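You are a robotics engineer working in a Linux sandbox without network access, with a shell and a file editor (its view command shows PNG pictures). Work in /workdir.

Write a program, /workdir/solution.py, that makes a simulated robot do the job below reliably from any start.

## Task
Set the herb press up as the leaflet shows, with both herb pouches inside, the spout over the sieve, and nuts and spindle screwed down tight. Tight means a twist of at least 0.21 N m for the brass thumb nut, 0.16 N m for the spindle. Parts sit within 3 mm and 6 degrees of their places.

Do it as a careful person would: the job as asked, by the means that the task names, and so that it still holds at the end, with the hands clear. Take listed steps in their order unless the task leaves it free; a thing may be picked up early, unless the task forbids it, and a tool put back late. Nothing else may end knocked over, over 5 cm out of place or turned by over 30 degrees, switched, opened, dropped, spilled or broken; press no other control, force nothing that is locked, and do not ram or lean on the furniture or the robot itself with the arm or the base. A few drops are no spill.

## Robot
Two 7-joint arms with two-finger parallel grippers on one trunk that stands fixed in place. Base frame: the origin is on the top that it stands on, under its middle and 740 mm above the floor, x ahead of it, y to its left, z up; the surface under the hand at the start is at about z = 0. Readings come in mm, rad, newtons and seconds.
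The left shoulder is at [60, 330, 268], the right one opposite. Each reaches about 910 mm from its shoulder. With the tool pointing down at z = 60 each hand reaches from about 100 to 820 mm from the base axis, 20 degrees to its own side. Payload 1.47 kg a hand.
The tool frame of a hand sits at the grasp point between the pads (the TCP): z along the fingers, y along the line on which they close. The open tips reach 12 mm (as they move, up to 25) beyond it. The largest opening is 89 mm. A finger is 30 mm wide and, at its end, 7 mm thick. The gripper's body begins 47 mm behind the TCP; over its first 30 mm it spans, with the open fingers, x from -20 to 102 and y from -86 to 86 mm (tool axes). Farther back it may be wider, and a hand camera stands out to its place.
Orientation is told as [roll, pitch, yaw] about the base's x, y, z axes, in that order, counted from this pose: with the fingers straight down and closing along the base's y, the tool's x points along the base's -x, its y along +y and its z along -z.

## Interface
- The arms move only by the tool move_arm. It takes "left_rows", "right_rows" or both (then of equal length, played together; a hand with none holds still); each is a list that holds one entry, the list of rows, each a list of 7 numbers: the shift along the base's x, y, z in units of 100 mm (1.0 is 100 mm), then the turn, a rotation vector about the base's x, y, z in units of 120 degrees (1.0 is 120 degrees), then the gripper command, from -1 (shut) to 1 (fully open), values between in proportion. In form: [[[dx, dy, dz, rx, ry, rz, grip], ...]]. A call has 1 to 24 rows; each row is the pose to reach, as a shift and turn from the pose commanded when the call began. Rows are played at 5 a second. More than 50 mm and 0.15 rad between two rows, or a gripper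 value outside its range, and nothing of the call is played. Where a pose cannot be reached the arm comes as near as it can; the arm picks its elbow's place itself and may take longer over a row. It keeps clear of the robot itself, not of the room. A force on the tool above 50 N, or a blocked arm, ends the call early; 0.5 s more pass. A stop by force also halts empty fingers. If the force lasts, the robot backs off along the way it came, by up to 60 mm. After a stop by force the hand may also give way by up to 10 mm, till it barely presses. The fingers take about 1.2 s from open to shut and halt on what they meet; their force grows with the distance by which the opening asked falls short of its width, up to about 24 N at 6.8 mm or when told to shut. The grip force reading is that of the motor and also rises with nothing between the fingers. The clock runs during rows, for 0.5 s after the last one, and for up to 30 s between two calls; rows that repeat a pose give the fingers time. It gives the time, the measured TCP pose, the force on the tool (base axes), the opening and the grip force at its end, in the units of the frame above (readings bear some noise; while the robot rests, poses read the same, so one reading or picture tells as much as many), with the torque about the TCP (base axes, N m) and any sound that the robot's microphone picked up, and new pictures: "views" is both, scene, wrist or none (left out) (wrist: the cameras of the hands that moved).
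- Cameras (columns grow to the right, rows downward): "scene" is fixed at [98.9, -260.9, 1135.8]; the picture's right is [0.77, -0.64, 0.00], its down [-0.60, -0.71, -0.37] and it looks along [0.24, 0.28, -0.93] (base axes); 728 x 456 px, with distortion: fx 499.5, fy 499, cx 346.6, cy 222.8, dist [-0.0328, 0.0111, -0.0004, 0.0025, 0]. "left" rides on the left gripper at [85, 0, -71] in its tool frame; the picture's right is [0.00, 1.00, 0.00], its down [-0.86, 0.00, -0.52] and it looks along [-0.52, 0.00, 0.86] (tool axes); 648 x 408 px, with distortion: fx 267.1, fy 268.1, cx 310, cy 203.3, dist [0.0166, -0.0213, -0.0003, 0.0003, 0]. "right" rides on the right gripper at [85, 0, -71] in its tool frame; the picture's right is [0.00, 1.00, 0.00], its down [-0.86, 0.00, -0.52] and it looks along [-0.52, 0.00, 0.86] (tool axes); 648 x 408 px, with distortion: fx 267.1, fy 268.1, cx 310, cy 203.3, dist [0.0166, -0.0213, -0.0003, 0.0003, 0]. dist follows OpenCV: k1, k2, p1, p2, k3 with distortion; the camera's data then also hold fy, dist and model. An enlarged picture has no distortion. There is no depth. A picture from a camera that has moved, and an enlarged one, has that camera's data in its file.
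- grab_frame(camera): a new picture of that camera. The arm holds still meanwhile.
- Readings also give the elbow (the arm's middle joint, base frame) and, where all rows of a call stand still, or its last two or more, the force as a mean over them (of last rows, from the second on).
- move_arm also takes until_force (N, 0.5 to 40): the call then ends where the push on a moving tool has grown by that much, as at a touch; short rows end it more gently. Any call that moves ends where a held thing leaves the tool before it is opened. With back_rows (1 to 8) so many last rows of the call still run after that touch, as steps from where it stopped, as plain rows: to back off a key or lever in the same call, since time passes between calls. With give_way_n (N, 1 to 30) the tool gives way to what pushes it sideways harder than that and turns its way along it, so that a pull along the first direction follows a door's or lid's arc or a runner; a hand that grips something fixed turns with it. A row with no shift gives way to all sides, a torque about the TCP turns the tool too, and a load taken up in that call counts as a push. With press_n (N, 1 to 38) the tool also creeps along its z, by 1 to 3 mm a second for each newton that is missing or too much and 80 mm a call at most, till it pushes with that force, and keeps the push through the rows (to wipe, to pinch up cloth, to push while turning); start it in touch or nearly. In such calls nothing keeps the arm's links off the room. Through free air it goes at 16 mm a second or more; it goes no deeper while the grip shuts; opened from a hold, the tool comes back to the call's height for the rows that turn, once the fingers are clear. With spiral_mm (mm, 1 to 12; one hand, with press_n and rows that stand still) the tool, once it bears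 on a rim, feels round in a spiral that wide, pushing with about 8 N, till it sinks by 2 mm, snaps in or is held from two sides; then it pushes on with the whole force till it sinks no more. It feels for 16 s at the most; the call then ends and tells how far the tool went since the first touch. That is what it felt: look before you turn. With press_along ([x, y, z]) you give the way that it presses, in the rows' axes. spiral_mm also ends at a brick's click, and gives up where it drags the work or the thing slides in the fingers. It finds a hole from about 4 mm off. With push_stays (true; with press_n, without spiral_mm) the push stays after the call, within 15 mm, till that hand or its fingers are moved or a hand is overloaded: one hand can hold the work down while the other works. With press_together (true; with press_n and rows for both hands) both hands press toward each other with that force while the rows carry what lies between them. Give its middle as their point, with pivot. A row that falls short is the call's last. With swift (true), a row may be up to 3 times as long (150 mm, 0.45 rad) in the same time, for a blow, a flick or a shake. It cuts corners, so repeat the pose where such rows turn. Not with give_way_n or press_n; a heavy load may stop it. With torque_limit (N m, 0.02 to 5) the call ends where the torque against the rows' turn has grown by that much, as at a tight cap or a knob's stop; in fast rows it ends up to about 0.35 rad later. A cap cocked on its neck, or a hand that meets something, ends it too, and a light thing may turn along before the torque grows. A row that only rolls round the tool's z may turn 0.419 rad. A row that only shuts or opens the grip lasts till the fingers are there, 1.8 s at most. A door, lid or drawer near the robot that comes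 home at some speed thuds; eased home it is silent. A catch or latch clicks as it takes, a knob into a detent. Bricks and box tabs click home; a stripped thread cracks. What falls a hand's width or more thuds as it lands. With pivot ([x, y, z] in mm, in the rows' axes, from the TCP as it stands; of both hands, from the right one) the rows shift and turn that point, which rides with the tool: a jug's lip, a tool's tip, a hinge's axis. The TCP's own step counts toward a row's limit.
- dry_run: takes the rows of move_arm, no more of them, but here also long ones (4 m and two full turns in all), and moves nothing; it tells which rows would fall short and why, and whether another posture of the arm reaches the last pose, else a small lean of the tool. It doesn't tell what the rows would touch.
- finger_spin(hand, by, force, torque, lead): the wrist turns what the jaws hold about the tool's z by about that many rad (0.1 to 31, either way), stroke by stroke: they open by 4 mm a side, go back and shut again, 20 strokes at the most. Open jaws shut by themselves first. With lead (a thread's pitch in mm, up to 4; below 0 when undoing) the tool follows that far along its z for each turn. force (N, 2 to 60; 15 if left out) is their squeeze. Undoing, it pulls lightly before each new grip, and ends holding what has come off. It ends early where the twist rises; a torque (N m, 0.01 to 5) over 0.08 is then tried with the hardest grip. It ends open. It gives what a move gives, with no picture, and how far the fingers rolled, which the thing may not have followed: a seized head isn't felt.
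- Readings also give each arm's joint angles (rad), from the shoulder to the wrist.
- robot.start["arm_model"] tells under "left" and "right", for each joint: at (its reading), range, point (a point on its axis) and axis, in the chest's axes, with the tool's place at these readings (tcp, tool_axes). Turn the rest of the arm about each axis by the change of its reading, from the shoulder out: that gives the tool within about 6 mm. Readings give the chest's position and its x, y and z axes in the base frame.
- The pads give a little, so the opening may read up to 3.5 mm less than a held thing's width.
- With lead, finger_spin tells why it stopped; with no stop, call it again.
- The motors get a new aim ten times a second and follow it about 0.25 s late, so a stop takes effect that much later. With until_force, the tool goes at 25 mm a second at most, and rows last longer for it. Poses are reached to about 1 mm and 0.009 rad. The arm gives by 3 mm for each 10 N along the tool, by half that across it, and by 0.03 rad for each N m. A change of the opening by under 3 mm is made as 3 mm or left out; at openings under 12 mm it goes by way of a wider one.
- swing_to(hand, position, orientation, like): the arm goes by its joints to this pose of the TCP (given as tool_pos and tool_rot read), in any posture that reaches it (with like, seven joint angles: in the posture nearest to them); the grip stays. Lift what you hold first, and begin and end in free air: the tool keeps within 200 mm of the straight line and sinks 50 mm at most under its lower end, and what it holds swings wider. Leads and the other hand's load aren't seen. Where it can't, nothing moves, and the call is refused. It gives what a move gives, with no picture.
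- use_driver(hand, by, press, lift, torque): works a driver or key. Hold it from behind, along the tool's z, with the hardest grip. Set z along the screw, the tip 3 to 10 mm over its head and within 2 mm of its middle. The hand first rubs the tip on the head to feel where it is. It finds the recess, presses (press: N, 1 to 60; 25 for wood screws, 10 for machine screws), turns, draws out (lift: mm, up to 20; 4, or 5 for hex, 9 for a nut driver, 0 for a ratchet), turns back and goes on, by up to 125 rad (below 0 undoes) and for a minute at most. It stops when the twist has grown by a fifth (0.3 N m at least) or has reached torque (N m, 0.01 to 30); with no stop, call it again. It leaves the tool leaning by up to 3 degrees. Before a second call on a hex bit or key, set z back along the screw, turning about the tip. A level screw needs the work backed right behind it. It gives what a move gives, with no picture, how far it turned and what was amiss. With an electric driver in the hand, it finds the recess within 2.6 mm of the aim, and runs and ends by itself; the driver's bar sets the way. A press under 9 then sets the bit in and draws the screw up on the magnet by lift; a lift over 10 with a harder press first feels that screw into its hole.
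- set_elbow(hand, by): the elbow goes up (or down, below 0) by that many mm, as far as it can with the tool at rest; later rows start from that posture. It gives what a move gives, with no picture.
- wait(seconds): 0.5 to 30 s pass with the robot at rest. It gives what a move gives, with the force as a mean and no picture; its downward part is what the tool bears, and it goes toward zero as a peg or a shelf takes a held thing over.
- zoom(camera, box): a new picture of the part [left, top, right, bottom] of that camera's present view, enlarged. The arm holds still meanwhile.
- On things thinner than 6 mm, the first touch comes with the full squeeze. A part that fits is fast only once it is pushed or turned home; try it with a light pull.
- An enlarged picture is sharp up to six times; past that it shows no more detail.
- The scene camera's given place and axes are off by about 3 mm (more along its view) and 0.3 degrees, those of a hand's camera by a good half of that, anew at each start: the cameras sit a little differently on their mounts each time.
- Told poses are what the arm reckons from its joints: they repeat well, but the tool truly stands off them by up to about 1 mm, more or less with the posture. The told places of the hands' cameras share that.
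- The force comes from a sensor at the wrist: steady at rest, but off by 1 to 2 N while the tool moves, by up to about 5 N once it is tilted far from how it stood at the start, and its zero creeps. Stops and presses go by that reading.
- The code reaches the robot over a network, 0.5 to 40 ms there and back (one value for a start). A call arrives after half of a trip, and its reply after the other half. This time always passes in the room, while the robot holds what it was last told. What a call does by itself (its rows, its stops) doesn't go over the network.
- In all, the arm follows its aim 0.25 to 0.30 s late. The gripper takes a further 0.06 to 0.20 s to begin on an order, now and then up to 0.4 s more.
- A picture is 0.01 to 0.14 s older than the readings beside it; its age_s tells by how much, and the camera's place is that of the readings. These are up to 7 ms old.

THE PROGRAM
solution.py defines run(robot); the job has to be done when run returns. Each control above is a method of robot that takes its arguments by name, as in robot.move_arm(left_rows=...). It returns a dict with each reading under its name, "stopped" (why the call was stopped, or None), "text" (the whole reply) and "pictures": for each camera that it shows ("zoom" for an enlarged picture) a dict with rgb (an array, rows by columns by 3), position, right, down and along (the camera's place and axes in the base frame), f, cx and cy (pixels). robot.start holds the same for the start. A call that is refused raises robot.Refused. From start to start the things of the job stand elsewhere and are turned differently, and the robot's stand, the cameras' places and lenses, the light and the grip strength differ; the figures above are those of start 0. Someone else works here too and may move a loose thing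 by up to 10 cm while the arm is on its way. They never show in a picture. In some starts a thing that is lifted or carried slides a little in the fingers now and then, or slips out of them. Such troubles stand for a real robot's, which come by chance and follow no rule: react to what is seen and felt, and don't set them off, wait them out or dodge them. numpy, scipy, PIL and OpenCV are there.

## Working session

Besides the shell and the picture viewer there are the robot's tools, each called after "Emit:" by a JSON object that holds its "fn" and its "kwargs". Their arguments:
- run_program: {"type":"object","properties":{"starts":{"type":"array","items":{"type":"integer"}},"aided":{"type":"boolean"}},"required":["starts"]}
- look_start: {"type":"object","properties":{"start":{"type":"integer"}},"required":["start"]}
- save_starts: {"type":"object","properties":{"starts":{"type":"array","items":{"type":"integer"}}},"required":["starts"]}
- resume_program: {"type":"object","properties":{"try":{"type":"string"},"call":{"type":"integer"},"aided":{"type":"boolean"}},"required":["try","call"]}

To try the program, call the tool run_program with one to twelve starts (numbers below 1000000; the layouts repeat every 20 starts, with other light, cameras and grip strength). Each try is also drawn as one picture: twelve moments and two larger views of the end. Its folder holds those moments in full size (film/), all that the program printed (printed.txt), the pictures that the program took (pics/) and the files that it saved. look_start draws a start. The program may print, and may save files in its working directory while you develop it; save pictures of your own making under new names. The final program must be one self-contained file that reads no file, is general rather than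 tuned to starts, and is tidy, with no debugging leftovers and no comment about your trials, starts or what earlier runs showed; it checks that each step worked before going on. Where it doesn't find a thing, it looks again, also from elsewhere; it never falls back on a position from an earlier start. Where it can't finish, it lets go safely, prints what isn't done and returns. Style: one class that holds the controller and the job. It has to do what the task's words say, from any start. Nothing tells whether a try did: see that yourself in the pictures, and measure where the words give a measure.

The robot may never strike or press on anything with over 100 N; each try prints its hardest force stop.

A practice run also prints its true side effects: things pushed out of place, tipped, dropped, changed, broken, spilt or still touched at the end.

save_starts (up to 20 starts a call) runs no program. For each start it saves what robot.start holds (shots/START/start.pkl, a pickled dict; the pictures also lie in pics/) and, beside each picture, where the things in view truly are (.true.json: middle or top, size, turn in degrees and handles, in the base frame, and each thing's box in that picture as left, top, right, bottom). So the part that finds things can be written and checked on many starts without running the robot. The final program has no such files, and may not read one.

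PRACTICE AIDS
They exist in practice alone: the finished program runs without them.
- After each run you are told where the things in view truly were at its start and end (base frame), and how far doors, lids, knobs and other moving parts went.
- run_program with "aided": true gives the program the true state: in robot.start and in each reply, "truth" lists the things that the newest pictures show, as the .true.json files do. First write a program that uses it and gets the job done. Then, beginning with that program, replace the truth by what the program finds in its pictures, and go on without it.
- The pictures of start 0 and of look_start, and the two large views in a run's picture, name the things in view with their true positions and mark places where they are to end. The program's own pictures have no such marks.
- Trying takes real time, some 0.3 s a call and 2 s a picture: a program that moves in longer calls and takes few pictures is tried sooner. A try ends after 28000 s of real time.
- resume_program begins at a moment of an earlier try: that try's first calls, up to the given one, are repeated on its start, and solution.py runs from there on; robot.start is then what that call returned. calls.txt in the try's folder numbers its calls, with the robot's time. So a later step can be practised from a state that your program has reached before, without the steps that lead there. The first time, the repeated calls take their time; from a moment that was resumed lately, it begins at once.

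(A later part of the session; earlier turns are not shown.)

```bash
cd /workdir; cat src/12_shapes.py src/20_arm.py
```

```text
def make_shape(solids, edges, sides=None, colour=None, patch=None, turns=0, rests=(np.eye(4),), areas=(), **more):
    """A thing's model, standing upright on the origin.

    solids hide and obstruct; edges, and the outlines of the round sides, are what pictures show of it;
    areas, if given, are points that look dark and points that look ribbed.
    Its colour shows along the patch. It looks the same after each whole turn / turns (0: after any turn).
    """
    bounds = np.vstack([surface_points(solid, 10) for solid in solids])
    return Rec(solids=solids, edges=edges, sides=[s for s in solids if s.round] if sides is None else sides,
               colour=np.array(colour, float), patch=patch, turns=turns, rests=rests, areas=areas,
               middle=(bounds.min(0) + bounds.max(0)) / 2, height=bounds[:, 2].max(), **more)


# Lowest and highest brightness, redness and yellowness, against the bench.
GREY = (-0.5, -0.08, -0.13), (0.8, 0.04, 0.04)
WHITE = (-0.05, -0.06, -0.10), (1.2, 0.05, 0.04)
BLACK = (-2.5, -0.10, -0.16), (-0.68, 0.05, 0.04)
RED = (-1.1, 0.45, -0.15), (0.2, 1.6, 0.25)
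OLIVE = (-0.65, 0.06, 0.20), (0.05, 0.13, 0.36)
WOOD = (-0.6, 0.12, 0.19), (0.4, 0.22, 0.38)
BRASS = (-0.8, 0.10, 0.55), (0.7, 0.32, 1.3)
GREEN = (-1.0, -0.55, 0.02), (-0.1, -0.22, 0.20)

POST_Y, BEAKER_X = 68.0, -79.5
SPOUT = pose(turn([0, np.pi / 2 + 0.19, 0]), [46, 0, 10])
LUGS = [pose(yawed(np.pi / 6 + k * np.pi / 3), [0, 0, 0]) for k in range(6)]
LOBES = [cylinder(5, (70, 88), 21 * np.cos(k * np.pi / 3), 21 * np.sin(k * np.pi / 3)) for k in range(6)]
SHANK = cylinder(5.5, (4, 70))
BOARD = pose(turn([0, 0.484, 0]), [0, 0, 0])


def lying(tilt, height):
    """The spindle on its side with the middle of its knob over the origin and its tip toward x."""
    axes = turn([0, -tilt, 0]) @ yawed(np.pi / 2)
    return pose(axes, height * UP - axes @ (79 * UP))


def raised(height):
    return pose(np.eye(3), height * UP)


SHAPES = {
    "frame": make_shape(
        [box((-110, 55), (-88, 88), (0, 12)), cylinder(47.4, (12, 60)), cylinder(50.7, (54, 65), bore=47.4),
         cylinder(25.6, (12, 15), x=BEAKER_X, bore=23.3),
         *(cylinder(radius, zs, y=y) for y in (POST_Y, -POST_Y) for radius, zs in ((8, (12, 165)), (3.8, (165, 190))))],
        [ring(50.7, 65), ring(47.4, 65), ring(47.4, 60), rectangle((-110, 55), (-88, 88), 12),
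         ring(25.6, 15, x=BEAKER_X), ring(23.3, 15, x=BEAKER_X), ring(23.3, 12, x=BEAKER_X),
         *(ring(radius, z, y=y) for y in (POST_Y, -POST_Y) for radius, z in ((8, 165), (3, 190)))],
        sides=[cylinder(radius, zs, y=y) for y in (POST_Y, -POST_Y) for radius, zs in ((8, (30, 165)), (3.8, (167, 188)))],
        colour=GREEN, patch=ring(40, 60), turns=1),
    "block": make_shape(
        [box((-20, 20), (-25, 125), (0, 30))], [ring(7, 30), rectangle((-20, 20), (-25, 125), 30)],
        colour=WOOD, patch=ring(17, 30), turns=1),
    "leaflet": make_shape(
        [box((0, 3), (-210, 210), (0, 300), BOARD), box((60, 200), (-210, 210), (0, 110))],
        [apply(BOARD, line(start, end)) for start, end in
         (((0, -210, 3), (0, 0, 3)), ((0, 0, 3), (0, 210, 3)), ((0, 210, 0), (0, 210, 150)), ((0, -210, 0), (0, -210, 150)))]),
    "beaker": make_shape(
        [cylinder(22, (0, 36), bore=19.3)], [ring(22, 36), ring(19.3, 36), ring(22, 0)],
        colour=WHITE, patch=ring(20.6, 36)),
    "sieve": make_shape(
        [cylinder(23.4, (9, 21), bore=20.8), cylinder(20.8, (9, 12), bore=15.4), cylinder(18, (0, 9), bore=15.4)],
        [ring(23.4, 21), ring(20.8, 21), ring(23.4, 9), ring(15.4, 12)], sides=[cylinder(23.4, (9, 21))],
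        colour=RED, patch=ring(22, 21)),
    "pan": make_shape(
        [cylinder(46, (0, 24), bore=43.25), cylinder(43.25, (0, 3)), cylinder(4, (0, 31), frame=SPOUT)],
        [ring(46, 24), ring(43.25, 24), ring(43.25, 3), ring(46, 0), ring(2.75, 9.5),
         *(apply(lug, rectangle((31, 34), (-3.5, 3.5), 8)) for lug in LUGS), *[apply(SPOUT, ring(4, 31))]],
        sides=[cylinder(46, (0, 24))] + 3 * [cylinder(4, (2, 31), frame=SPOUT)],
        colour=GREY, patch=ring(44.6, 24), turns=1),
    "disc": make_shape(
        [cylinder(24.5, (0, 9), bore=3.6)], [ring(24.5, 9), ring(24.5, 0), ring(3.6, 9)],
        colour=BLACK, patch=ring(21, 9)),
    "sleeve": make_shape(
        [cylinder(29, (0, 62), bore=25.7)], [ring(29, 62), ring(25.7, 62), ring(29, 0)],
        colour=GREY, patch=ring(27.3, 62)),
    "pouch": make_shape(
        [cylinder(23.1, (2, 17.5))], [ring(22.9, 17.5), ring(22.9, 2)], colour=OLIVE, patch=ring(18, 20)),
    "plunger": make_shape(
        [cylinder(25.1, (0, 7.7)), cylinder(11, (7.7, 36))], [ring(25.1, 7.7), ring(25.1, 0), ring(10.6, 36)],
        colour=WHITE, patch=ring(20, 7.7)),
    "crossbar": make_shape(
        [box((-14, 14), (-85, 85), (0, 16))],
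        [ring(12.2, 16), ring(6.2, 16), rectangle((-14, 14), (-85, 85), 16), rectangle((-14, 14), (-85, 85), 0),
         ring(4.5, 16, y=POST_Y), ring(4.5, 16, y=-POST_Y)],
        colour=GREEN, patch=ring(15, 16), turns=2),
    "nut": make_shape(
        [cylinder(14.7, (5, 16), bore=4.35), cylinder(8, (0, 5))], [ring(14.5, 15.7), ring(14.7, 5), ring(4.35, 16)],
        sides=[cylinder(14.7, (5, 15))], colour=BRASS, patch=ring(11, 16), rests=(raised(30), raised(0))),
    "spindle": make_shape(
        [SHANK, cylinder(22, (70, 88)), *LOBES], [ring(23.6, 88, lobes=2.2), ring(23.6, 70, lobes=2.2), ring(3.5, 0)],
        sides=[SHANK, *LOBES], colour=BLACK, patch=ring(6, 79), turns=1,
        areas=(np.vstack([ring(21.5, z, lobes=2)[0, ::2] for z in (71, 87)]), line((0, 0, 0), (0, 0, 56))[0]),
        rests=(lying(np.pi / 2, 22.5), lying(1.33, 24), raised(4))),
}


def sightings(shot, kind, spots, screens, most=4):
    """Where the picture shows something like this kind of thing, standing on one of the spots."""
    shape, found = SHAPES[kind], []
    for rest in shape.rests:
        patch = apply(rest, shape.patch[0, ::len(shape.patch[0]) // 12])
        shifts = spots[in_view(shot, spots + patch.mean(0))]
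        scores = colour_score(shot, shape, patch + shifts[:, None]) if len(shifts) else np.zeros(0)
        shifts, scores = shifts[scores > 0.5], scores[scores > 0.5]
        if len(shifts):
            rims = edge_score(shot, apply(rest, shape.edges[0][:, ::2]), shifts, 1.2)
            keep = (rims > 0.15) | (rest[2, 2] < 0.9)
            shifts, scores = shifts[keep], (scores + rims * rest[2, 2])[keep]
        for _ in range(most):
            if not len(shifts):
                break
            gaps = np.linalg.norm(shifts - shifts[scores.argmax()], axis=1)
            spot = shifts[(gaps < 22) & (scores > scores.max() - 0.12)].mean(0)
            shifts, scores = shifts[gaps > 30], scores[gaps > 30]
            if not in_view(shot, patch + spot, screens).any():
                continue
            place = pose(np.eye(3), spot) @ rest
            if shape.turns:
                angles = np.arange(0, 2 * np.pi / (shape.turns if rest[2, 2] < 0.9 or kind != "spindle" else 6), 0.09)
                reach = 3 if rest[2, 2] > 0.9 else 12
                place = search(shot, shape, [pose(yawed(a), spot) @ rest for a in angles], (reach, reach, 0), 3, screens if shape.areas else ())
            place = search(shot, shape, [place], (6, 6, 0), 1.5, screens)
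            tilt = 0.1 if kind == "spindle" else 0.002
            place = fit([shot], shape, place, (5, 5, 0.7, tilt, tilt, 0.1 if shape.turns else 1e-4), screens)
            score, share = judge(shot, shape, place, screens)
            tint = colour_score(shot, shape, apply(place, shape.patch[:1]))[0]
            if share > 0.5:
                found.append(Rec(kind=kind, place=place, score=score * min(1, 0.5 + 0.7 * tint) * (0.6 + 0.4 * share)))
    return found


class HerbPress:
    """Assembles the herb press with whichever arm suits each step."""

    def __init__(self, robot):
        self.robot = robot
        self.reading = robot.start
        self.chains = {hand: self.zero_chain(hand) for hand in HANDS}
        self.grip = {hand: 1.0 for hand in HANDS}
        self.mount = {hand: np.eye(4) for hand in HANDS}
        self.load = {hand: None for hand in HANDS}
        self.solids = {"mast": [cylinder(48, (0, 90), x=-5), box((-110, 78), (-26, 26), (70, 125)),
                                cylinder(24, (0, 640), frame=pose(turn([0, -0.253, 0]), [-6, 0, 110])),
                                box((-210, -50), (-90, 90), (690, 900))]}
        self.rng = np.random.default_rng(0)

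    # ------------------------------------------------------------------ arm model

    def zero_chain(self, hand):
        """The arm's joint axes, tool and covering balls with all joints at zero."""
        model = self.robot.start["arm_model"][hand]
        points = np.array(model["point"], float) + self.robot.start["chest position"]
        axes = np.array(model["axis"], float)
        axes /= np.linalg.norm(axes, axis=1, keepdims=True)
        tool = pose(Rotation.from_matrix(np.array(model["tool_axes"]).T).as_matrix(),
                    np.add(model["tcp"], self.robot.start["chest position"]))
        for i, angle in enumerate(model["at"]):
            back = turn(-angle * axes[i])
            undo = pose(back, points[i] - back @ points[i])
            points[i:], axes[i:], tool = apply(undo, points[i:]), axes[i:] @ back.T, undo @ tool
        mirror = [1, -1 if hand == "left" else 1, 1]
        return Rec(points=points, axes=axes, tool=tool, limits=np.array(model["range"], float),
                   balls=points[0] + ARM_BALLS[:, 1:4] * mirror)

    def links(self, hand, joints):
        """For each row of joint angles the poses of base and links; the last one is the tool's."""
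        chain = self.chains[hand]
        poses = np.tile(np.eye(4), (len(joints), 9, 1, 1))
        for i in range(7):
            step = np.tile(np.eye(4), (len(joints), 1, 1))
            step[:, :3, :3] = turn(joints[:, i:i + 1] * chain.axes[i])
            step[:, :3, 3] = chain.points[i] - step[:, :3, :3] @ chain.points[i]
            poses[:, i + 1] = poses[:, i] @ step
        poses[:, 8] = poses[:, 7] @ chain.tool
        return poses

    def solve(self, hand, targets, seeds, keep_swivel=True):
        """Joint angles for tool poses, and which of them are reached well inside the joints' ranges."""
        chain, joints = self.chains[hand], np.array(seeds, float)
        for _ in range(30):
            poses = self.links(hand, joints)
            error = np.hstack([(targets[:, :3, 3] - poses[:, 8, :3, 3]) / 300,
                               turn_between(poses[:, 8, :3, :3], targets[:, :3, :3])])
            reached = np.abs(error).max(1) < 3e-4
            if reached.all():
                break
            axes = np.einsum("nkij,kj->nki", poses[:, :7, :3, :3], chain.axes)
            points = np.einsum("nkij,kj->nki", poses[:, :7, :3, :3], chain.points) + poses[:, :7, :3, 3]
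            rates = np.concatenate([np.cross(axes, poses[:, 8:, :3, 3] - points) / 300, axes], 2)
            if keep_swivel:
                rates[:, 2] = 0
            normal = np.swapaxes(rates, 1, 2) @ rates + 1e-3 * np.eye(6)
            step = (rates @ np.linalg.solve(normal, error[..., None]))[..., 0]
            joints += step / np.maximum(1, np.abs(step).max(1, keepdims=True) / 0.5)
        joints = (joints + np.pi) % (2 * np.pi) - np.pi
        inside = ((joints > chain.limits[:, 0] + 0.12) & (joints < chain.limits[:, 1] - 0.12)).all(1)
        return joints, reached & inside & (joints[:, 3] > 0.62)

    def postures(self, hand, targets, swivels):
        """Elbow-up postures for each tool pose and each angle of the upper arm's roll joint."""
        chain = self.chains[hand]
        targets = np.repeat(targets, len(swivels), 0)
        wrist = targets[:, :3, 3] - 247 * targets[:, :3, 2] - chain.points[0]
        bearing = np.arctan2(wrist[:, 1], wrist[:, 0])
        heading = np.arctan2(-targets[:, 0, 1], targets[:, 1, 1])
        seeds = np.tile([0, -0.2, 0, 2.0, 0, 1.3, 0], (len(targets), 1))
        seeds[:, 2] = np.tile(swivels, len(targets) // len(swivels))
        seeds[:, 0] = bearing * chain.axes[0, 2] - seeds[:, 2]
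        seeds[:, 6] = (bearing - heading) * chain.axes[0, 2] - np.pi
        return self.solve(hand, targets, seeds)

    def ball_centres(self, hand, poses):
        links = poses[:, ARM_BALLS[:, 0].astype(int)]
        return np.einsum("nkij,kj->nki", links[..., :3, :3], self.chains[hand].balls) + links[..., :3, 3]

    def outline(self, hand, joints):
        """Centres and radii of balls that cover arm and hand, for each row of joint angles."""
        poses = self.links(hand, joints)
        centres = HAND_BALLS[:, :3] @ np.swapaxes(poses[:, 8, :3, :3], 1, 2) + poses[:, 8:, :3, 3]
        return (np.concatenate([self.ball_centres(hand, poses), centres], 1),
                np.concatenate([ARM_BALLS[:, 4], HAND_BALLS[:, 3]]))

    def clearance(self, hand, joints, opening, load=None, ignore=(), alone=False):
        """For each row of joint angles, how far arm, hand and load stay from all that is known.

        With alone, only the column of the other arm counts, for the rest of it can make way.
        """
        poses = self.links(hand, joints)
        balls, radii = self.ball_centres(hand, poses), ARM_BALLS[:, 4] + ARM_MARGIN
        shapes = hand_points(round(opening))
        tips = sum(map(len, shapes[:4]))
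        local = np.vstack(shapes + [surface_points(solid, 14) for solid in load or []])
        points = local @ np.swapaxes(poses[:, 8, :3, :3], 1, 2) + poses[:, 8:, :3, 3]
        least = np.minimum((balls[:, 4:, 2] - radii[4:]).min(1),
                           points[:, tips if "bench" in ignore else 0:, 2].min(1))
        for name, solids in self.solids.items():
            for solid in solids if name not in ignore else []:
                least = np.minimum(least, (distance_to(solid, balls[:, 4:]) - radii[4:]).min(1))
                near = distance_to(solid, poses[:, 8, :3, 3]) < 230
                least[near] = np.minimum(least[near], distance_to(solid, points[near]).min(1))
        sparse = points[:, ::4]
        own = np.linalg.norm(sparse[:, :, None] - balls[:, None, :9], axis=3) - radii[:9]
        wrist = np.linalg.norm(balls[:, 17:, None] - balls[:, None, :7], axis=3) - radii[17:, None] - ARM_BALLS[:7, 4]
        centres, sizes = self.outline(OTHER[hand], self.joints(OTHER[hand])[None])
        centres, sizes = (centres[0, :4], sizes[:4]) if alone else (centres[0], sizes)
        arms = np.linalg.norm(balls[:, :, None] - centres, axis=3) - radii[:, None] - sizes - ARM_MARGIN
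        hands = np.linalg.norm(sparse[:, :, None] - centres, axis=3) - sizes - ARM_MARGIN
        return np.min([least] + [gaps.min((1, 2)) for gaps in (own, wrist, arms, hands)], axis=0)

    def rate(self, hand, routes, opening, load=None, ignore=(), alone=False):
        """The best posture for each route (a row of tool poses): its joints all along, its clearance and its cost."""
        routes, count = np.array(routes), len(SWIVELS)
        joints, valid = self.postures(hand, routes[:, 0], SWIVELS)
        index, track = np.nonzero(valid)[0] // count, joints[valid][:, None]
        for step in range(1, routes.shape[1]):
            if len(index):
                joints, valid = self.solve(hand, routes[index, step], track[:, -1], keep_swivel=False)
                index, track = index[valid], np.concatenate([track, joints[:, None]], 1)[valid]
        if not len(index):
            return []
        gaps = self.clearance(hand, track.reshape(-1, 7), opening, load, ignore, alone).reshape(len(index), -1)
        costs = (np.maximum(0, 1 - gaps / 22) ** 2).max(1) * 12 + (np.maximum(0, 1 - gaps / 45) ** 2).mean(1) * 2
        costs += 0.3 * np.abs(track[:, 0, 2]) + 0.12 * np.abs(track[:, 0] - self.joints(hand)).sum(1)
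        costs += self.rng.uniform(0, 0.3, len(costs))
        best = [min(np.nonzero(index == i)[0], key=costs.__getitem__) for i in np.unique(index)]
        options = [Rec(hand=hand, index=index[i], route=routes[index[i]], joints=track[i], gap=gaps[i].min(),
                       cost=costs[i]) for i in best]
        return sorted((option for option in options if option.gap > 2), key=lambda option: option.cost)

    # ------------------------------------------------------------------ motion

    def call(self, name, **arguments):
        reply = getattr(self.robot, name)(**arguments)
        if "t" in reply and "left_tool_pos" in reply:
            self.reading = reply
        return reply

    def joints(self, hand):
        return np.array(self.reading[hand + "_joint angles"], float)

    def tool(self, hand):
        axes = Rotation.from_euler("xyz", self.reading[hand + "_tool_rot"]).as_matrix() @ DOWNWARD
        return pose(axes, self.reading[hand + "_tool_pos"])

    def opening(self, hand):
        return self.reading[hand + "_grip_width"]

    def force(self, hand):
        return np.array(self.reading[hand + "_ft_force"], float)

    def play(self, hand, steps, **options):
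        """Play (shift in mm, rotation vector) steps from the present pose with the present grip."""
        rows = [[*map(float, np.divide(shift, 100)), *map(float, np.divide(spin, 2 * np.pi / 3)), self.grip[hand]]
                for shift, spin in steps]
        return self.call("move_arm", **{hand + "_rows": [rows]}, **options)

    def nudge(self, hand, shift, spin=(0, 0, 0), step=30.0, settle=0, **options):
        """Move the tool along a straight line, at most step mm a row."""
        shift, spin = np.asarray(shift, float), np.asarray(spin, float)
        count = int(np.ceil(max(np.linalg.norm(shift) / step, np.linalg.norm(spin) / 0.12, 1)))
        count = min(count, 24 - settle)
        shares = [(k + 1) / count for k in range(count)] + [1.0] * settle
        return self.play(hand, [(shift * share, spin * share) for share in shares], **options)

    def glide(self, hand, target, **options):
        now = self.tool(hand)
        return self.nudge(hand, target[:3, 3] - now[:3, 3], turn_between(now[:3, :3], target[:3, :3]), **options)

    def set_opening(self, hand, opening):
        self.grip[hand] = float(np.clip(2 * opening / FULL_OPENING - 1, -1, 1))
        return self.nudge(hand, (0, 0, 0))

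    def way_is_clear(self, hand, start, end, margin, widen=2):
        """Whether the straight way in joint space keeps the margin; near tight ends it need only widen."""
        ends = self.links(hand, np.array([start, end]))[:, 8, :3, 3]
        count = int(max(np.abs(end - start).max() / 0.06, np.linalg.norm(ends[1] - ends[0]) / 15)) + 3
        shares = np.linspace(0, 1, count)
        gaps = self.clearance(hand, start + shares[:, None] * (end - start), self.opening(hand), self.load[hand])
        widening = np.arange(count) * widen
        needed = np.minimum(margin, np.minimum(gaps[0] + widening, gaps[-1] + widening[::-1]) - 2)
        return (gaps >= needed).all()

    def find_way(self, hand, goal):
        """Joint-space waypoints to the goal: straight, else over the top, else by a detour."""
        start = self.joints(hand)
        if self.way_is_clear(hand, start, goal, 18):
            return [goal]
        ends = self.links(hand, np.array([start, goal]))[:, 8]
        limits = self.chains[hand].limits
        for margin, widen, detours in ((18, 2, 0), (18, 2, 40), (10, 0, 0), (6, 0, 120)):
            for height in (140, 190, 240, 290, 350, 420):
                raised = ends.copy()
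                raised[:, 2, 3] = np.maximum(raised[:, 2, 3], height)
                (first, last), valid = self.solve(hand, raised, [start, goal])
                first, last = (first if valid[0] else start), (last if valid[1] else goal)
                if not all(self.way_is_clear(hand, *leg, margin, 0) for leg in ((start, first), (last, goal))):
                    continue
                if not detours and self.way_is_clear(hand, first, last, margin, widen):
                    return [first, last, goal]
                vias = (first + last) / 2 + self.rng.normal(size=(detours + 1, 7)) * [.4, .4, .4, .4, .2, .3, .6]
                vias = np.clip(vias, limits[:, 0] + 0.12, limits[:, 1] - 0.12)
                vias = vias[self.clearance(hand, vias, self.opening(hand), self.load[hand]) > margin]
                for via in sorted(vias, key=lambda q: np.abs(2 * q - first - last).sum())[:detours // 8]:
                    if all(self.way_is_clear(hand, *leg, margin, widen) for leg in ((first, via), (via, last))):
                        return [first, via, last, goal]
        raise RuntimeError(f"the {hand} arm finds no clear way")

    def travel(self, hand, goal):
        """Swing to a posture along a checked way. False if the robot stopped on the way."""
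        for waypoint in self.find_way(hand, goal):
            start = self.joints(hand)
            change = np.abs(waypoint - start)
            count = int(np.ceil(max(change[:6].max() / 0.7, change[6] / 3.0))) if change.max() > 0.01 else 0
            for k in range(count):
                joints = start + (waypoint - start) * (k + 1) / count
                tool = self.links(hand, joints[None])[0, 8]
                angles = Rotation.from_matrix(tool[:3, :3] @ DOWNWARD).as_euler("xyz")
                reply = self.call("swing_to", hand=hand, position=tool[:3, 3].tolist(),
                                  orientation=angles.tolist(), like=joints.tolist())
                if reply["stopped"]:
                    return False
        return True
```

```bash
cd /workdir; cat dev/data.py dev/vz.py dev/ev_survey.py dev/fake.py dev/t_survey.py dev/tail_common.py dev/mont.py; cat shots/0/pics/000_scene.true.json | head -c 5000
```

```text
import pickle,glob,json,re,numpy as np
NAMES={'white beaker':'beaker','red sieve':'sieve','drip pan':'pan','drain disc':'disc','perforated sleeve':'sleeve','herb pouch':'pouch','white plunger':'plunger','green crossbar':'crossbar','brass thumb nut':'nut','spindle':'spindle','press frame':'frame','press leaflet':'leaflet'}
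def truth(n):
    T={}
    for c in ('scene','left','right'):
        for t in json.load(open(f'/workdir/shots/{n%20}/pics/000_{c}.true.json'))['things']: T[(t['name'],tuple(t['centre']))]=t
    extra={8:[('red sieve',125,175,11)],9:[('drain disc',93,155,5)],11:[('white plunger',129,-216,18)]}
    L=list(T.values())+[dict(name=e[0],centre=list(e[1:]),yaw=0,tilt=0) for e in extra.get(n%20,[])]
    out=[]
    for t in L:
        if t['name'] not in NAMES: continue
        k=NAMES[t['name']]; c=np.array(t['centre'],float); yaw=np.radians(t['yaw'])
        if k=='frame': c[0]+=27.5; yaw=0
        if k=='pan': yaw-=np.pi/2; c[:2]-=15.4*np.array([np.cos(yaw),np.sin(yaw)])
        out.append(dict(kind=k,c=c,yaw=yaw,tilt=t['tilt'],raw=t))
    return out
def surveys():
    for d in sorted(glob.glob('/workdir/runs/007_start*'),key=lambda s:int(s.split('start')[1])):
        yield int(d.split('start')[1]),pickle.load(open(d+'/data.pkl','rb'))
import sys,time,pickle,glob
sys.path.insert(0,'/workdir/dev')
for f in sorted(glob.glob('/workdir/src/[01]*.py')): exec(open(f).read())
np.set_printoptions(precision=2,suppress=True,linewidth=170)
from data import *
def shot_of(d,mount=np.eye(4)):
    s=make_shot(d['pic'],mount,placed(d['tool'],hand_solids(d.get('w',89))[:-2])); s.rgb=d['pic']['rgb']; return s
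def draw(s,items,k=1,crop=None):
    im=cv2.resize(s.rgb[:,:,::-1],None,fx=k,fy=k,interpolation=cv2.INTER_CUBIC); U=[]
    for j,(shape,place,*scr) in enumerate(items):
        e,_=visible_edges(s,shape,place,*scr); u=project(s,apply(place,e[0])); U.append(u)
        for p in u: cv2.circle(im,tuple(np.round(((p+.5)*k-.5)*16).astype(int)),10,[(255,0,255),(255,255,0),(0,255,255),(0,0,255)][j%4],-1,cv2.LINE_AA,4)
    if crop and len(np.vstack(U)):
        U=np.vstack(U)*k; c=(U.max(0)+U.min(0))/2; r=max(np.ptp(U,axis=0)/[1.58,1])*.6
        M=np.array([[1,0,-c[0]+r*1.58],[0,1,-c[1]+r]],float); im=cv2.warpAffine(im,M,(int(r*3.16),int(r*2)))
    return im
def sheet(ims,cols,out='/workdir/dev/a.png',w=640):
    ims=[cv2.resize(i,(w,int(w*.633)),interpolation=cv2.INTER_AREA) for i in ims]
    while len(ims)%cols: ims.append(ims[0]*0)
    cv2.imwrite(out,np.vstack([np.hstack(ims[i:i+cols]) for i in range(0,len(ims),cols)]))
def rest_of(t):
    k=t['kind']; c=t['c']
    if k=='spindle':
        if t['tilt']<20: return pose(np.eye(3),[c[0],c[1],4])
        return None
    if k=='crossbar': return pose(yawed(t['yaw']+np.pi/2),[c[0],c[1],0])
    if k=='leaflet': return pose(yawed(t['yaw']+np.pi/2),[c[0]-96,c[1],0])
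    return pose(yawed(t['yaw']),[c[0],c[1],30 if k=='nut' else 0])
exec(open('/workdir/dev/vz.py').read())
kinds=sys.argv[1].split(','); R={k:[] for k in kinds}; bad=[]
for n,D in surveys():
    if len(sys.argv)>2 and str(n) not in sys.argv[2].split(','): continue
    T=truth(n); f=[t for t in T if t['kind']=='frame'][0]['c']; F=pose(np.eye(3),[f[0],f[1],0])
    T.append(dict(kind='block',c=f+[89.5,-290,0]))
    L=rest_of([t for t in T if t['kind']=='leaflet'][0])
    fixed=placed(L,SHAPES['leaflet'].solids)+[cylinder(62,(0,300),60,y) for y in (330,-330)]+[cylinder(48,(0,90),-5),box((-110,78),(-26,26),(70,125))]+placed(F,[box((-130,110),(-1500,-490),(0,20)),box((355,900),(-2000,2000),(0,900)),box((-900,900),(600,900),(0,900))])
    S=[shot_of(d) for d in D]
    for k in kinds:
        t0=time.time(); scr=fixed+(placed(F,SHAPES['frame'].solids) if k!='frame' else [])
        spots=grid((380,720,0),3)+[380,40,0]
        for so in scr: spots=spots[distance_to(so,spots+[0,0,5])>10]
        C=[]
        for i,s in enumerate(S):
            for c in sightings(s,k,spots,scr):
                m=apply(c.place,[0,0,44 if k=='spindle' else 0])
                c.err=min(np.linalg.norm(m[:2]-t['c'][:2]) for t in T if t['kind']==k); c.i=i; c.m=m; C.append(c)
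        tr=[sorted([round(c.score,2) for c in C if np.linalg.norm(c.m[:2]-t['c'][:2])<7],reverse=True) for t in T if t['kind']==k]
        fl=sorted([c for c in C if c.err>=7],key=lambda c:-c.score)[:1]
        near=lambda c:min(T,key=lambda t:np.linalg.norm(c.m[:2]-t['c'][:2]))['kind']
        print(n,k,'true',*[np.array(x) for x in tr],'false',[(round(float(c.score),2),round(float(c.err)),near(c),c.i) for c in fl],round(time.time()-t0,1))
import pickle,sys,numpy as np
sys.path.insert(0,'/workdir')
import solution as S
from scipy.spatial.transform import Rotation
import json
def truth(n):
    T={}
    for c in ('scene','left','right'):
        for t in json.load(open(f'/workdir/shots/{n%20}/pics/000_{c}.true.json'))['things']: T[(t['name'],tuple(t['centre']))]=t
    extra={8:[('red sieve',125,175,11)],9:[],11:[('white plunger',129,-216,18)]}
    return list(T.values())+[dict(name=e[0],centre=list(e[1:]),yaw=0,tilt=0) for e in extra.get(n%20,[])]
class Fake:
    class Refused(Exception): pass
    def __init__(s,n):
        s.start=pickle.load(open(f'/workdir/shots/{n}/start.pkl','rb')); s.start['truth']=truth(n); s.r=dict(s.start)
    def swing_to(s,hand,position,orientation,like):
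        s.r=dict(s.r); s.r[hand+'_tool_pos']=position; s.r[hand+'_tool_rot']=orientation; s.r[hand+'_joint angles']=like; return s.r
    def wait(s,seconds): return s.r
    def zoom(s,camera,box): return dict(pictures=dict(zoom=None))
if __name__=='__main__':
    S.dump=lambda *a:None
    for n in map(int,sys.argv[1:]): S.run(Fake(n))
def frame_xy(robot):
    return [t for t in robot.start['truth'] if t['name']=='press frame'][0]['centre'][:2]
def run(robot):
    self=HerbPress(robot)
    import json
    cx,cy=frame_xy(robot)
    self.solids['room']=[box((cx+380,1900),(-2000,2000),(0,2000)),box((-2000,2000),(cy+600,2200),(0,2000)),box((100,700),(-700,700),(0,165))]
    def go(h,Ts):
        o=self.rate(h,[[T] for T in Ts],self.opening(h))
        if not o: print('no posture',h); return False
        o=o[0]
        r=self.travel(h,o.joints[0])
        if not r: print(self.reading['text'])

        return True
    data=[]
    def snap(h,name,b):
        p=self.call('zoom',camera=h,box=b)['pictures']['zoom']
        data.append(dict(name=name,hand=h,pic=p,tool=self.tool(h),q={k:self.joints(k) for k in HANDS},w=self.opening(h)))
    for name,x,y,z,pitch in (('A',360,230,380,0),('B',320,230,350,0.55)):
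        for h,s in (('right',-1),('left',1)):
            go(h,[pose(yawed(a*s)@turn([0,pitch,0])@DOWNWARD,[x,cy+270 if s>0 else -y,z]) for a in (0,.15,-.15,.3,-.3,.45,-.45)])
        self.call('wait',seconds=0.5)
        for h in HANDS:
            for b in ([0,0,370,260],[278,0,648,260]): snap(h,name,b)
    dump('data',data); dump('start',robot.start)
    print('time',time.time()-T0,time.time())


# ---- dev only
import time, pickle, json
np.set_printoptions(precision=2, suppress=True, linewidth=170)
T0=time.time()
def dump(name,obj): pickle.dump(obj,open(name+'.pkl','wb'))
import sys,cv2,numpy as np,glob,os
# usage: mont.py out cols width [r] files...
out,cols,w=sys.argv[1],int(sys.argv[2]),int(sys.argv[3]); fs=sys.argv[4:]
r=fs[0]=='r'
if r: fs=fs[1:]
ims=[]
for f in fs:
    im=cv2.imread(f)
    if r: im=im[::-1,::-1].copy()
    im=cv2.resize(im,(w,int(im.shape[0]*w/im.shape[1])),interpolation=cv2.INTER_AREA if w<im.shape[1] else cv2.INTER_CUBIC)
    cv2.putText(im,'/'.join(f.split('/')[-2:])[:-4],(3,12),0,0.42,(0,255,255),1); ims.append(im)
h=max(i.shape[0] for i in ims)
ims=[np.pad(i,((0,h-i.shape[0]),(0,0),(0,0))) for i in ims]
while len(ims)%cols: ims.append(ims[0]*0)
cv2.imwrite(out,np.vstack([np.hstack(ims[i:i+cols]) for i in range(0,len(ims),cols)]))
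{"time_s": 0.0, "things": [{"name": "white beaker", "centre": [112.0, 159.0, 18.0], "size": [44.0, 44.0, 36.0], "yaw": -20.0, "tilt": 0, "foot_top_z": [0.0, 36.0], "box": [227, 256, 248, 278]}, {"name": "red sieve", "centre": [225.0, 249.0, 11.0], "size": [47.0, 47.0, 21.0], "yaw": 23.0, "tilt": 0, "foot_top_z": [0.0, 21.0], "box": [244, 202, 264, 221]}, {"name": "drip pan", "centre": [423.0, 173.0, 12.0], "size": [92.0, 123.0, 24.0], "yaw": 94.0, "tilt": 0, "foot_top_z": [0.0, 24.0], "box": [314, 171, 355, 209]}, {"name": "drain disc", "centre": [538.0, 318.0, 5.0], "size": [49.0, 49.0, 9.0], "yaw": 109.0, "tilt": 0, "foot_top_z": [0.0, 9.0], "box": [326, 115, 345, 133]}, {"name": "perforated sleeve", "centre": [607.0, 117.0, 31.0], "size": [58.0, 58.0, 62.0], "yaw": -89.0, "tilt": 0, "foot_top_z": [0.0, 62.0], "box": [395, 140, 421, 172]}, {"name": "herb pouch", "centre": [401.0, 357.0, 10.0], "size": [47.0, 46.0, 20.0], "yaw": 32.0, "tilt": 0, "foot_top_z": [0.0, 20.0], "box": [276, 133, 294, 152]}, {"name": "herb pouch", "centre": [533.0, 46.0, 10.0], "size": [47.0, 46.0, 20.0], "yaw": -164.0, "tilt": 0, "foot_top_z": [0.0, 20.0], "box": [395, 187, 414, 207]}, {"name": "white plunger", "centre": [89.0, -164.0, 18.0], "size": [50.0, 50.0, 36.0], "yaw": 125.0, "tilt": 0, "foot_top_z": [0.0, 36.0], "box": [304, 374, 328, 398]}, {"name": "green crossbar", "centre": [363.0, -290.0, 8.0], "size": [170.0, 28.0, 16.0], "yaw": 53.0, "tilt": 0, "foot_top_z": [0.0, 16.0]}, {"name": "brass thumb nut", "centre": [486.0, -245.0, 38.0], "size": [30.0, 30.0, 16.0], "yaw": 90.0, "tilt": 0, "foot_top_z": [30.0, 46.0]}, {"name": "brass thumb nut", "centre": [486.0, -295.0, 38.0], "size": [30.0, 30.0, 16.0], "yaw": 90.0, "tilt": 0, "foot_top_z": [30.0, 46.0], "box": [487, 305, 502, 319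]}, {"name": "spindle", "centre": [500.0, -27.0, 23.0], "size": [52.0, 45.0, 88.0], "yaw": -57.0, "tilt": 90, "foot_top_z": [0.0, 45.0], "box": [401, 208, 419, 236]}, {"name": "press frame", "centre": [369.0, -60.0, 95.0], "size": [176.0, 165.0, 190.0], "yaw": -90.0, "tilt": 0, "foot_top_z": [0.0, 190.0], "box": [331, 211, 426, 321]}, {"name": "press leaflet", "centre": [637.0, -318.0, 133.0], "size": [420.0, 193.0, 265.0], "yaw": -92.0, "tilt": 0, "foot_top_z": [0.0, 265.0], "box": [453, 149, 705, 382]}]}
```

View /workdir/start0/pics/000_scene.png

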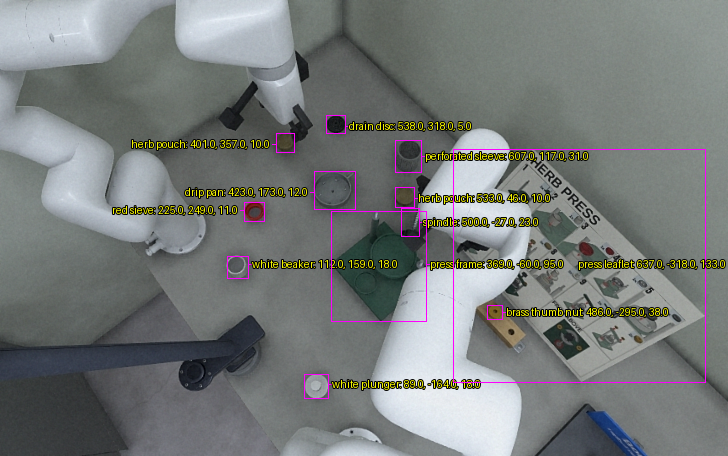

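```bash
cd /workdir; ls runs/007_start0/pics runs/005_start1/pics runs/003_start5/pics; python dev/mont.py dev/a.png 4 480 runs/007_start0/pics/*zoom*.png; cat runs/007_start0/calls.txt | cut -c1-200
```

```text
runs/003_start5/pics:
000_left.json
000_left.png
000_right.json
000_right.png
000_scene.json
000_scene.png
002_right.json
002_right.png
003_zoom.json
003_zoom.png
004_zoom.json
004_zoom.png
005_zoom.json
005_zoom.png
006_zoom.json
006_zoom.png
007_zoom.json
007_zoom.png
008_zoom.json
008_zoom.png
009_zoom.json
009_zoom.png
010_zoom.json
010_zoom.png
011_zoom.json
011_zoom.png
012_zoom.json
012_zoom.png
017_left.json
017_left.png
018_zoom.json
018_zoom.png
021_left.json
021_left.png
022_zoom.json
022_zoom.png
027_left.json
027_left.png
028_zoom.json
028_zoom.png
032_left.json
032_left.png
033_zoom.json
033_zoom.png
038_left.json
038_left.png
039_zoom.json
039_zoom.png
044_left.json
044_left.png
045_zoom.json
045_zoom.png
049_left.json
049_left.png
050_zoom.json
050_zoom.png
054_left.json
054_left.png
055_zoom.json
055_zoom.png
059_left.json
059_left.png
060_zoom.json
060_zoom.png
065_left.json
065_left.png
066_zoom.json
066_zoom.png
070_left.json
070_left.png
071_zoom.json
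071_zoom.png
075_left.json
075_left.png
076_zoom.json
076_zoom.png
082_right.json
082_right.png
083_zoom.json
083_zoom.png
087_right.json
087_right.png
088_zoom.json
088_zoom.png
092_right.json
092_right.png
093_zoom.json
093_zoom.png
099_right.json
099_right.png
100_zoom.json
100_zoom.png
104_right.json
104_right.png
105_zoom.json
105_zoom.png
110_right.json
110_right.png
111_zoom.json
111_zoom.png
114_right.json
114_right.png
115_zoom.json
115_zoom.png
120_right.json
120_right.png
121_zoom.json
121_zoom.png
125_right.json
125_right.png
126_zoom.json
126_zoom.png
131_right.json
131_right.png
132_zoom.json
132_zoom.png
135_right.json
135_right.png
136_zoom.json
136_zoom.png
140_right.json
140_right.png
141_zoom.json
141_zoom.png

runs/005_start1/pics:
000_left.json
000_left.png
000_right.json
000_right.png
000_scene.json
000_scene.png
053_zoom.json
053_zoom.png
056_zoom.json
056_zoom.png
061_zoom.json
061_zoom.png
065_zoom.json
065_zoom.png
069_zoom.json
069_zoom.png
077_zoom.json
077_zoom.png
080_zoom.json
080_zoom.png
083_zoom.json
083_zoom.png
087_zoom.json
087_zoom.png
090_zoom.json
090_zoom.png
094_zoom.json
094_zoom.png
103_zoom.json
103_zoom.png
106_zoom.json
106_zoom.png
110_zoom.json
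110_zoom.png
113_zoom.json
113_zoom.png
118_zoom.json
118_zoom.png
122_zoom.json
122_zoom.png
125_zoom.json
125_zoom.png
129_zoom.json
129_zoom.png
137_zoom.json
137_zoom.png
141_zoom.json
141_zoom.png
145_zoom.json
145_zoom.png
148_zoom.json
148_zoom.png
153_zoom.json
153_zoom.png
158_zoom.json
158_zoom.png
164_zoom.json
164_zoom.png
167_zoom.json
167_zoom.png
172_zoom.json
172_zoom.png
176_zoom.json
176_zoom.png
181_zoom.json
181_zoom.png
188_zoom.json
188_zoom.png
192_zoom.json
192_zoom.png
196_zoom.json
196_zoom.png
199_zoom.json
199_zoom.png
202_zoom.json
202_zoom.png

runs/007_start0/pics:
000_left.json
000_left.png
000_right.json
000_right.png
000_scene.json
000_scene.png
004_zoom.json
004_zoom.png
005_zoom.json
005_zoom.png
006_zoom.json
006_zoom.png
007_zoom.json
007_zoom.png
012_zoom.json
012_zoom.png
013_zoom.json
013_zoom.png
014_zoom.json
014_zoom.png
015_zoom.json
015_zoom.png
1 1.4 s swing_to
2 2.6 s swing_to
3 3.6 s wait
4 3.7 s zoom
5 3.7 s zoom
6 3.8 s zoom
7 3.8 s zoom
8 5.0 s swing_to
9 6.2 s swing_to
10 7.2 s wait
11 7.3 s zoom
12 7.3 s zoom
13 7.3 s zoom
14 7.4 s zoom
```

View /workdir/dev/a.png

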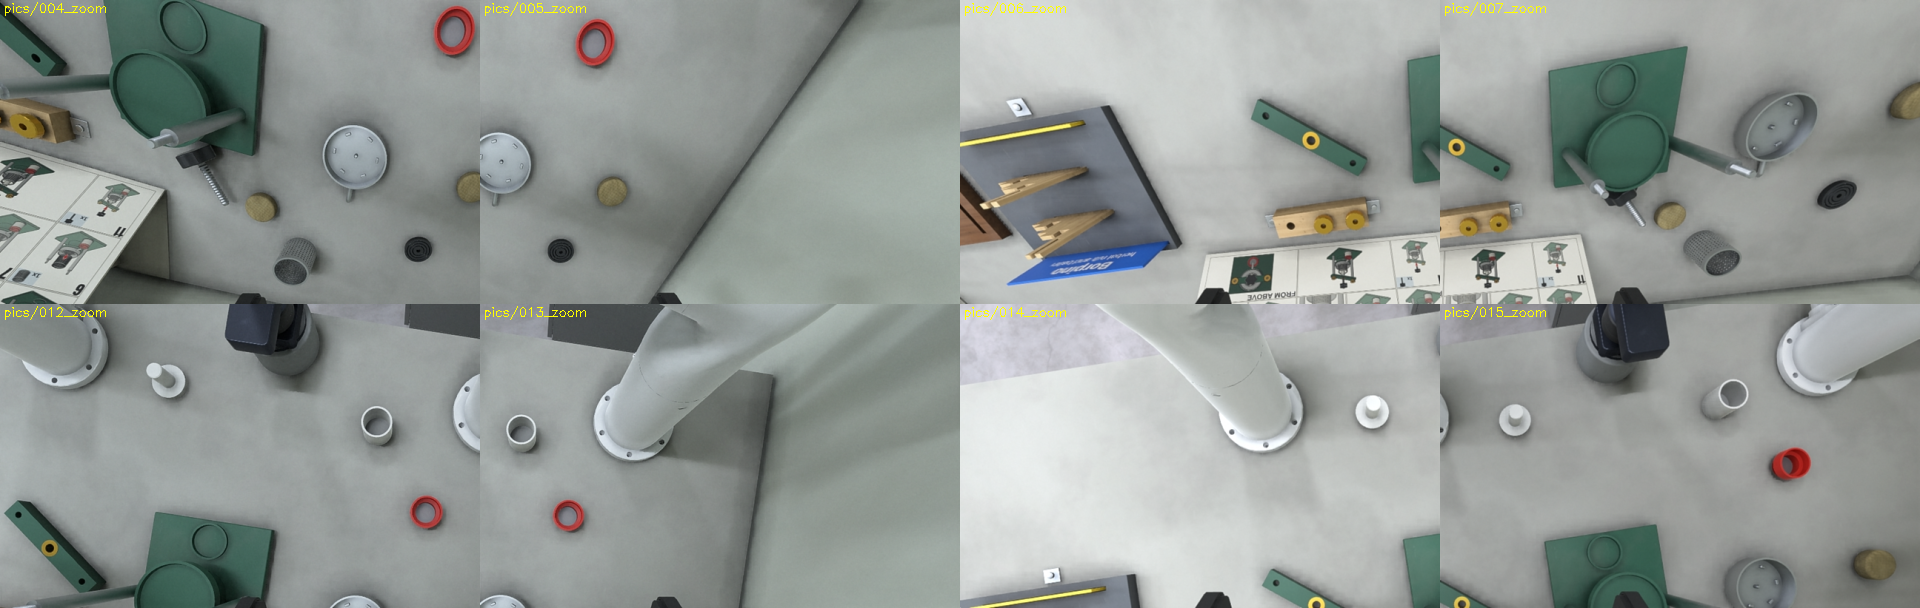

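```bash
cd /workdir; python dev/mont.py dev/a.png 3 648 runs/003_start5/pics/00[3-9]_zoom.png runs/003_start5/pics/01[0-1]_zoom.png; ls runs/002_start5/pics | head -50
```

```text
000_left.json
000_left.png
000_right.json
000_right.png
000_scene.json
000_scene.png
001_zoom.json
001_zoom.png
003_right.json
003_right.png
004_zoom.json
004_zoom.png
005_zoom.json
005_zoom.png
006_zoom.json
006_zoom.png
007_zoom.json
007_zoom.png
```

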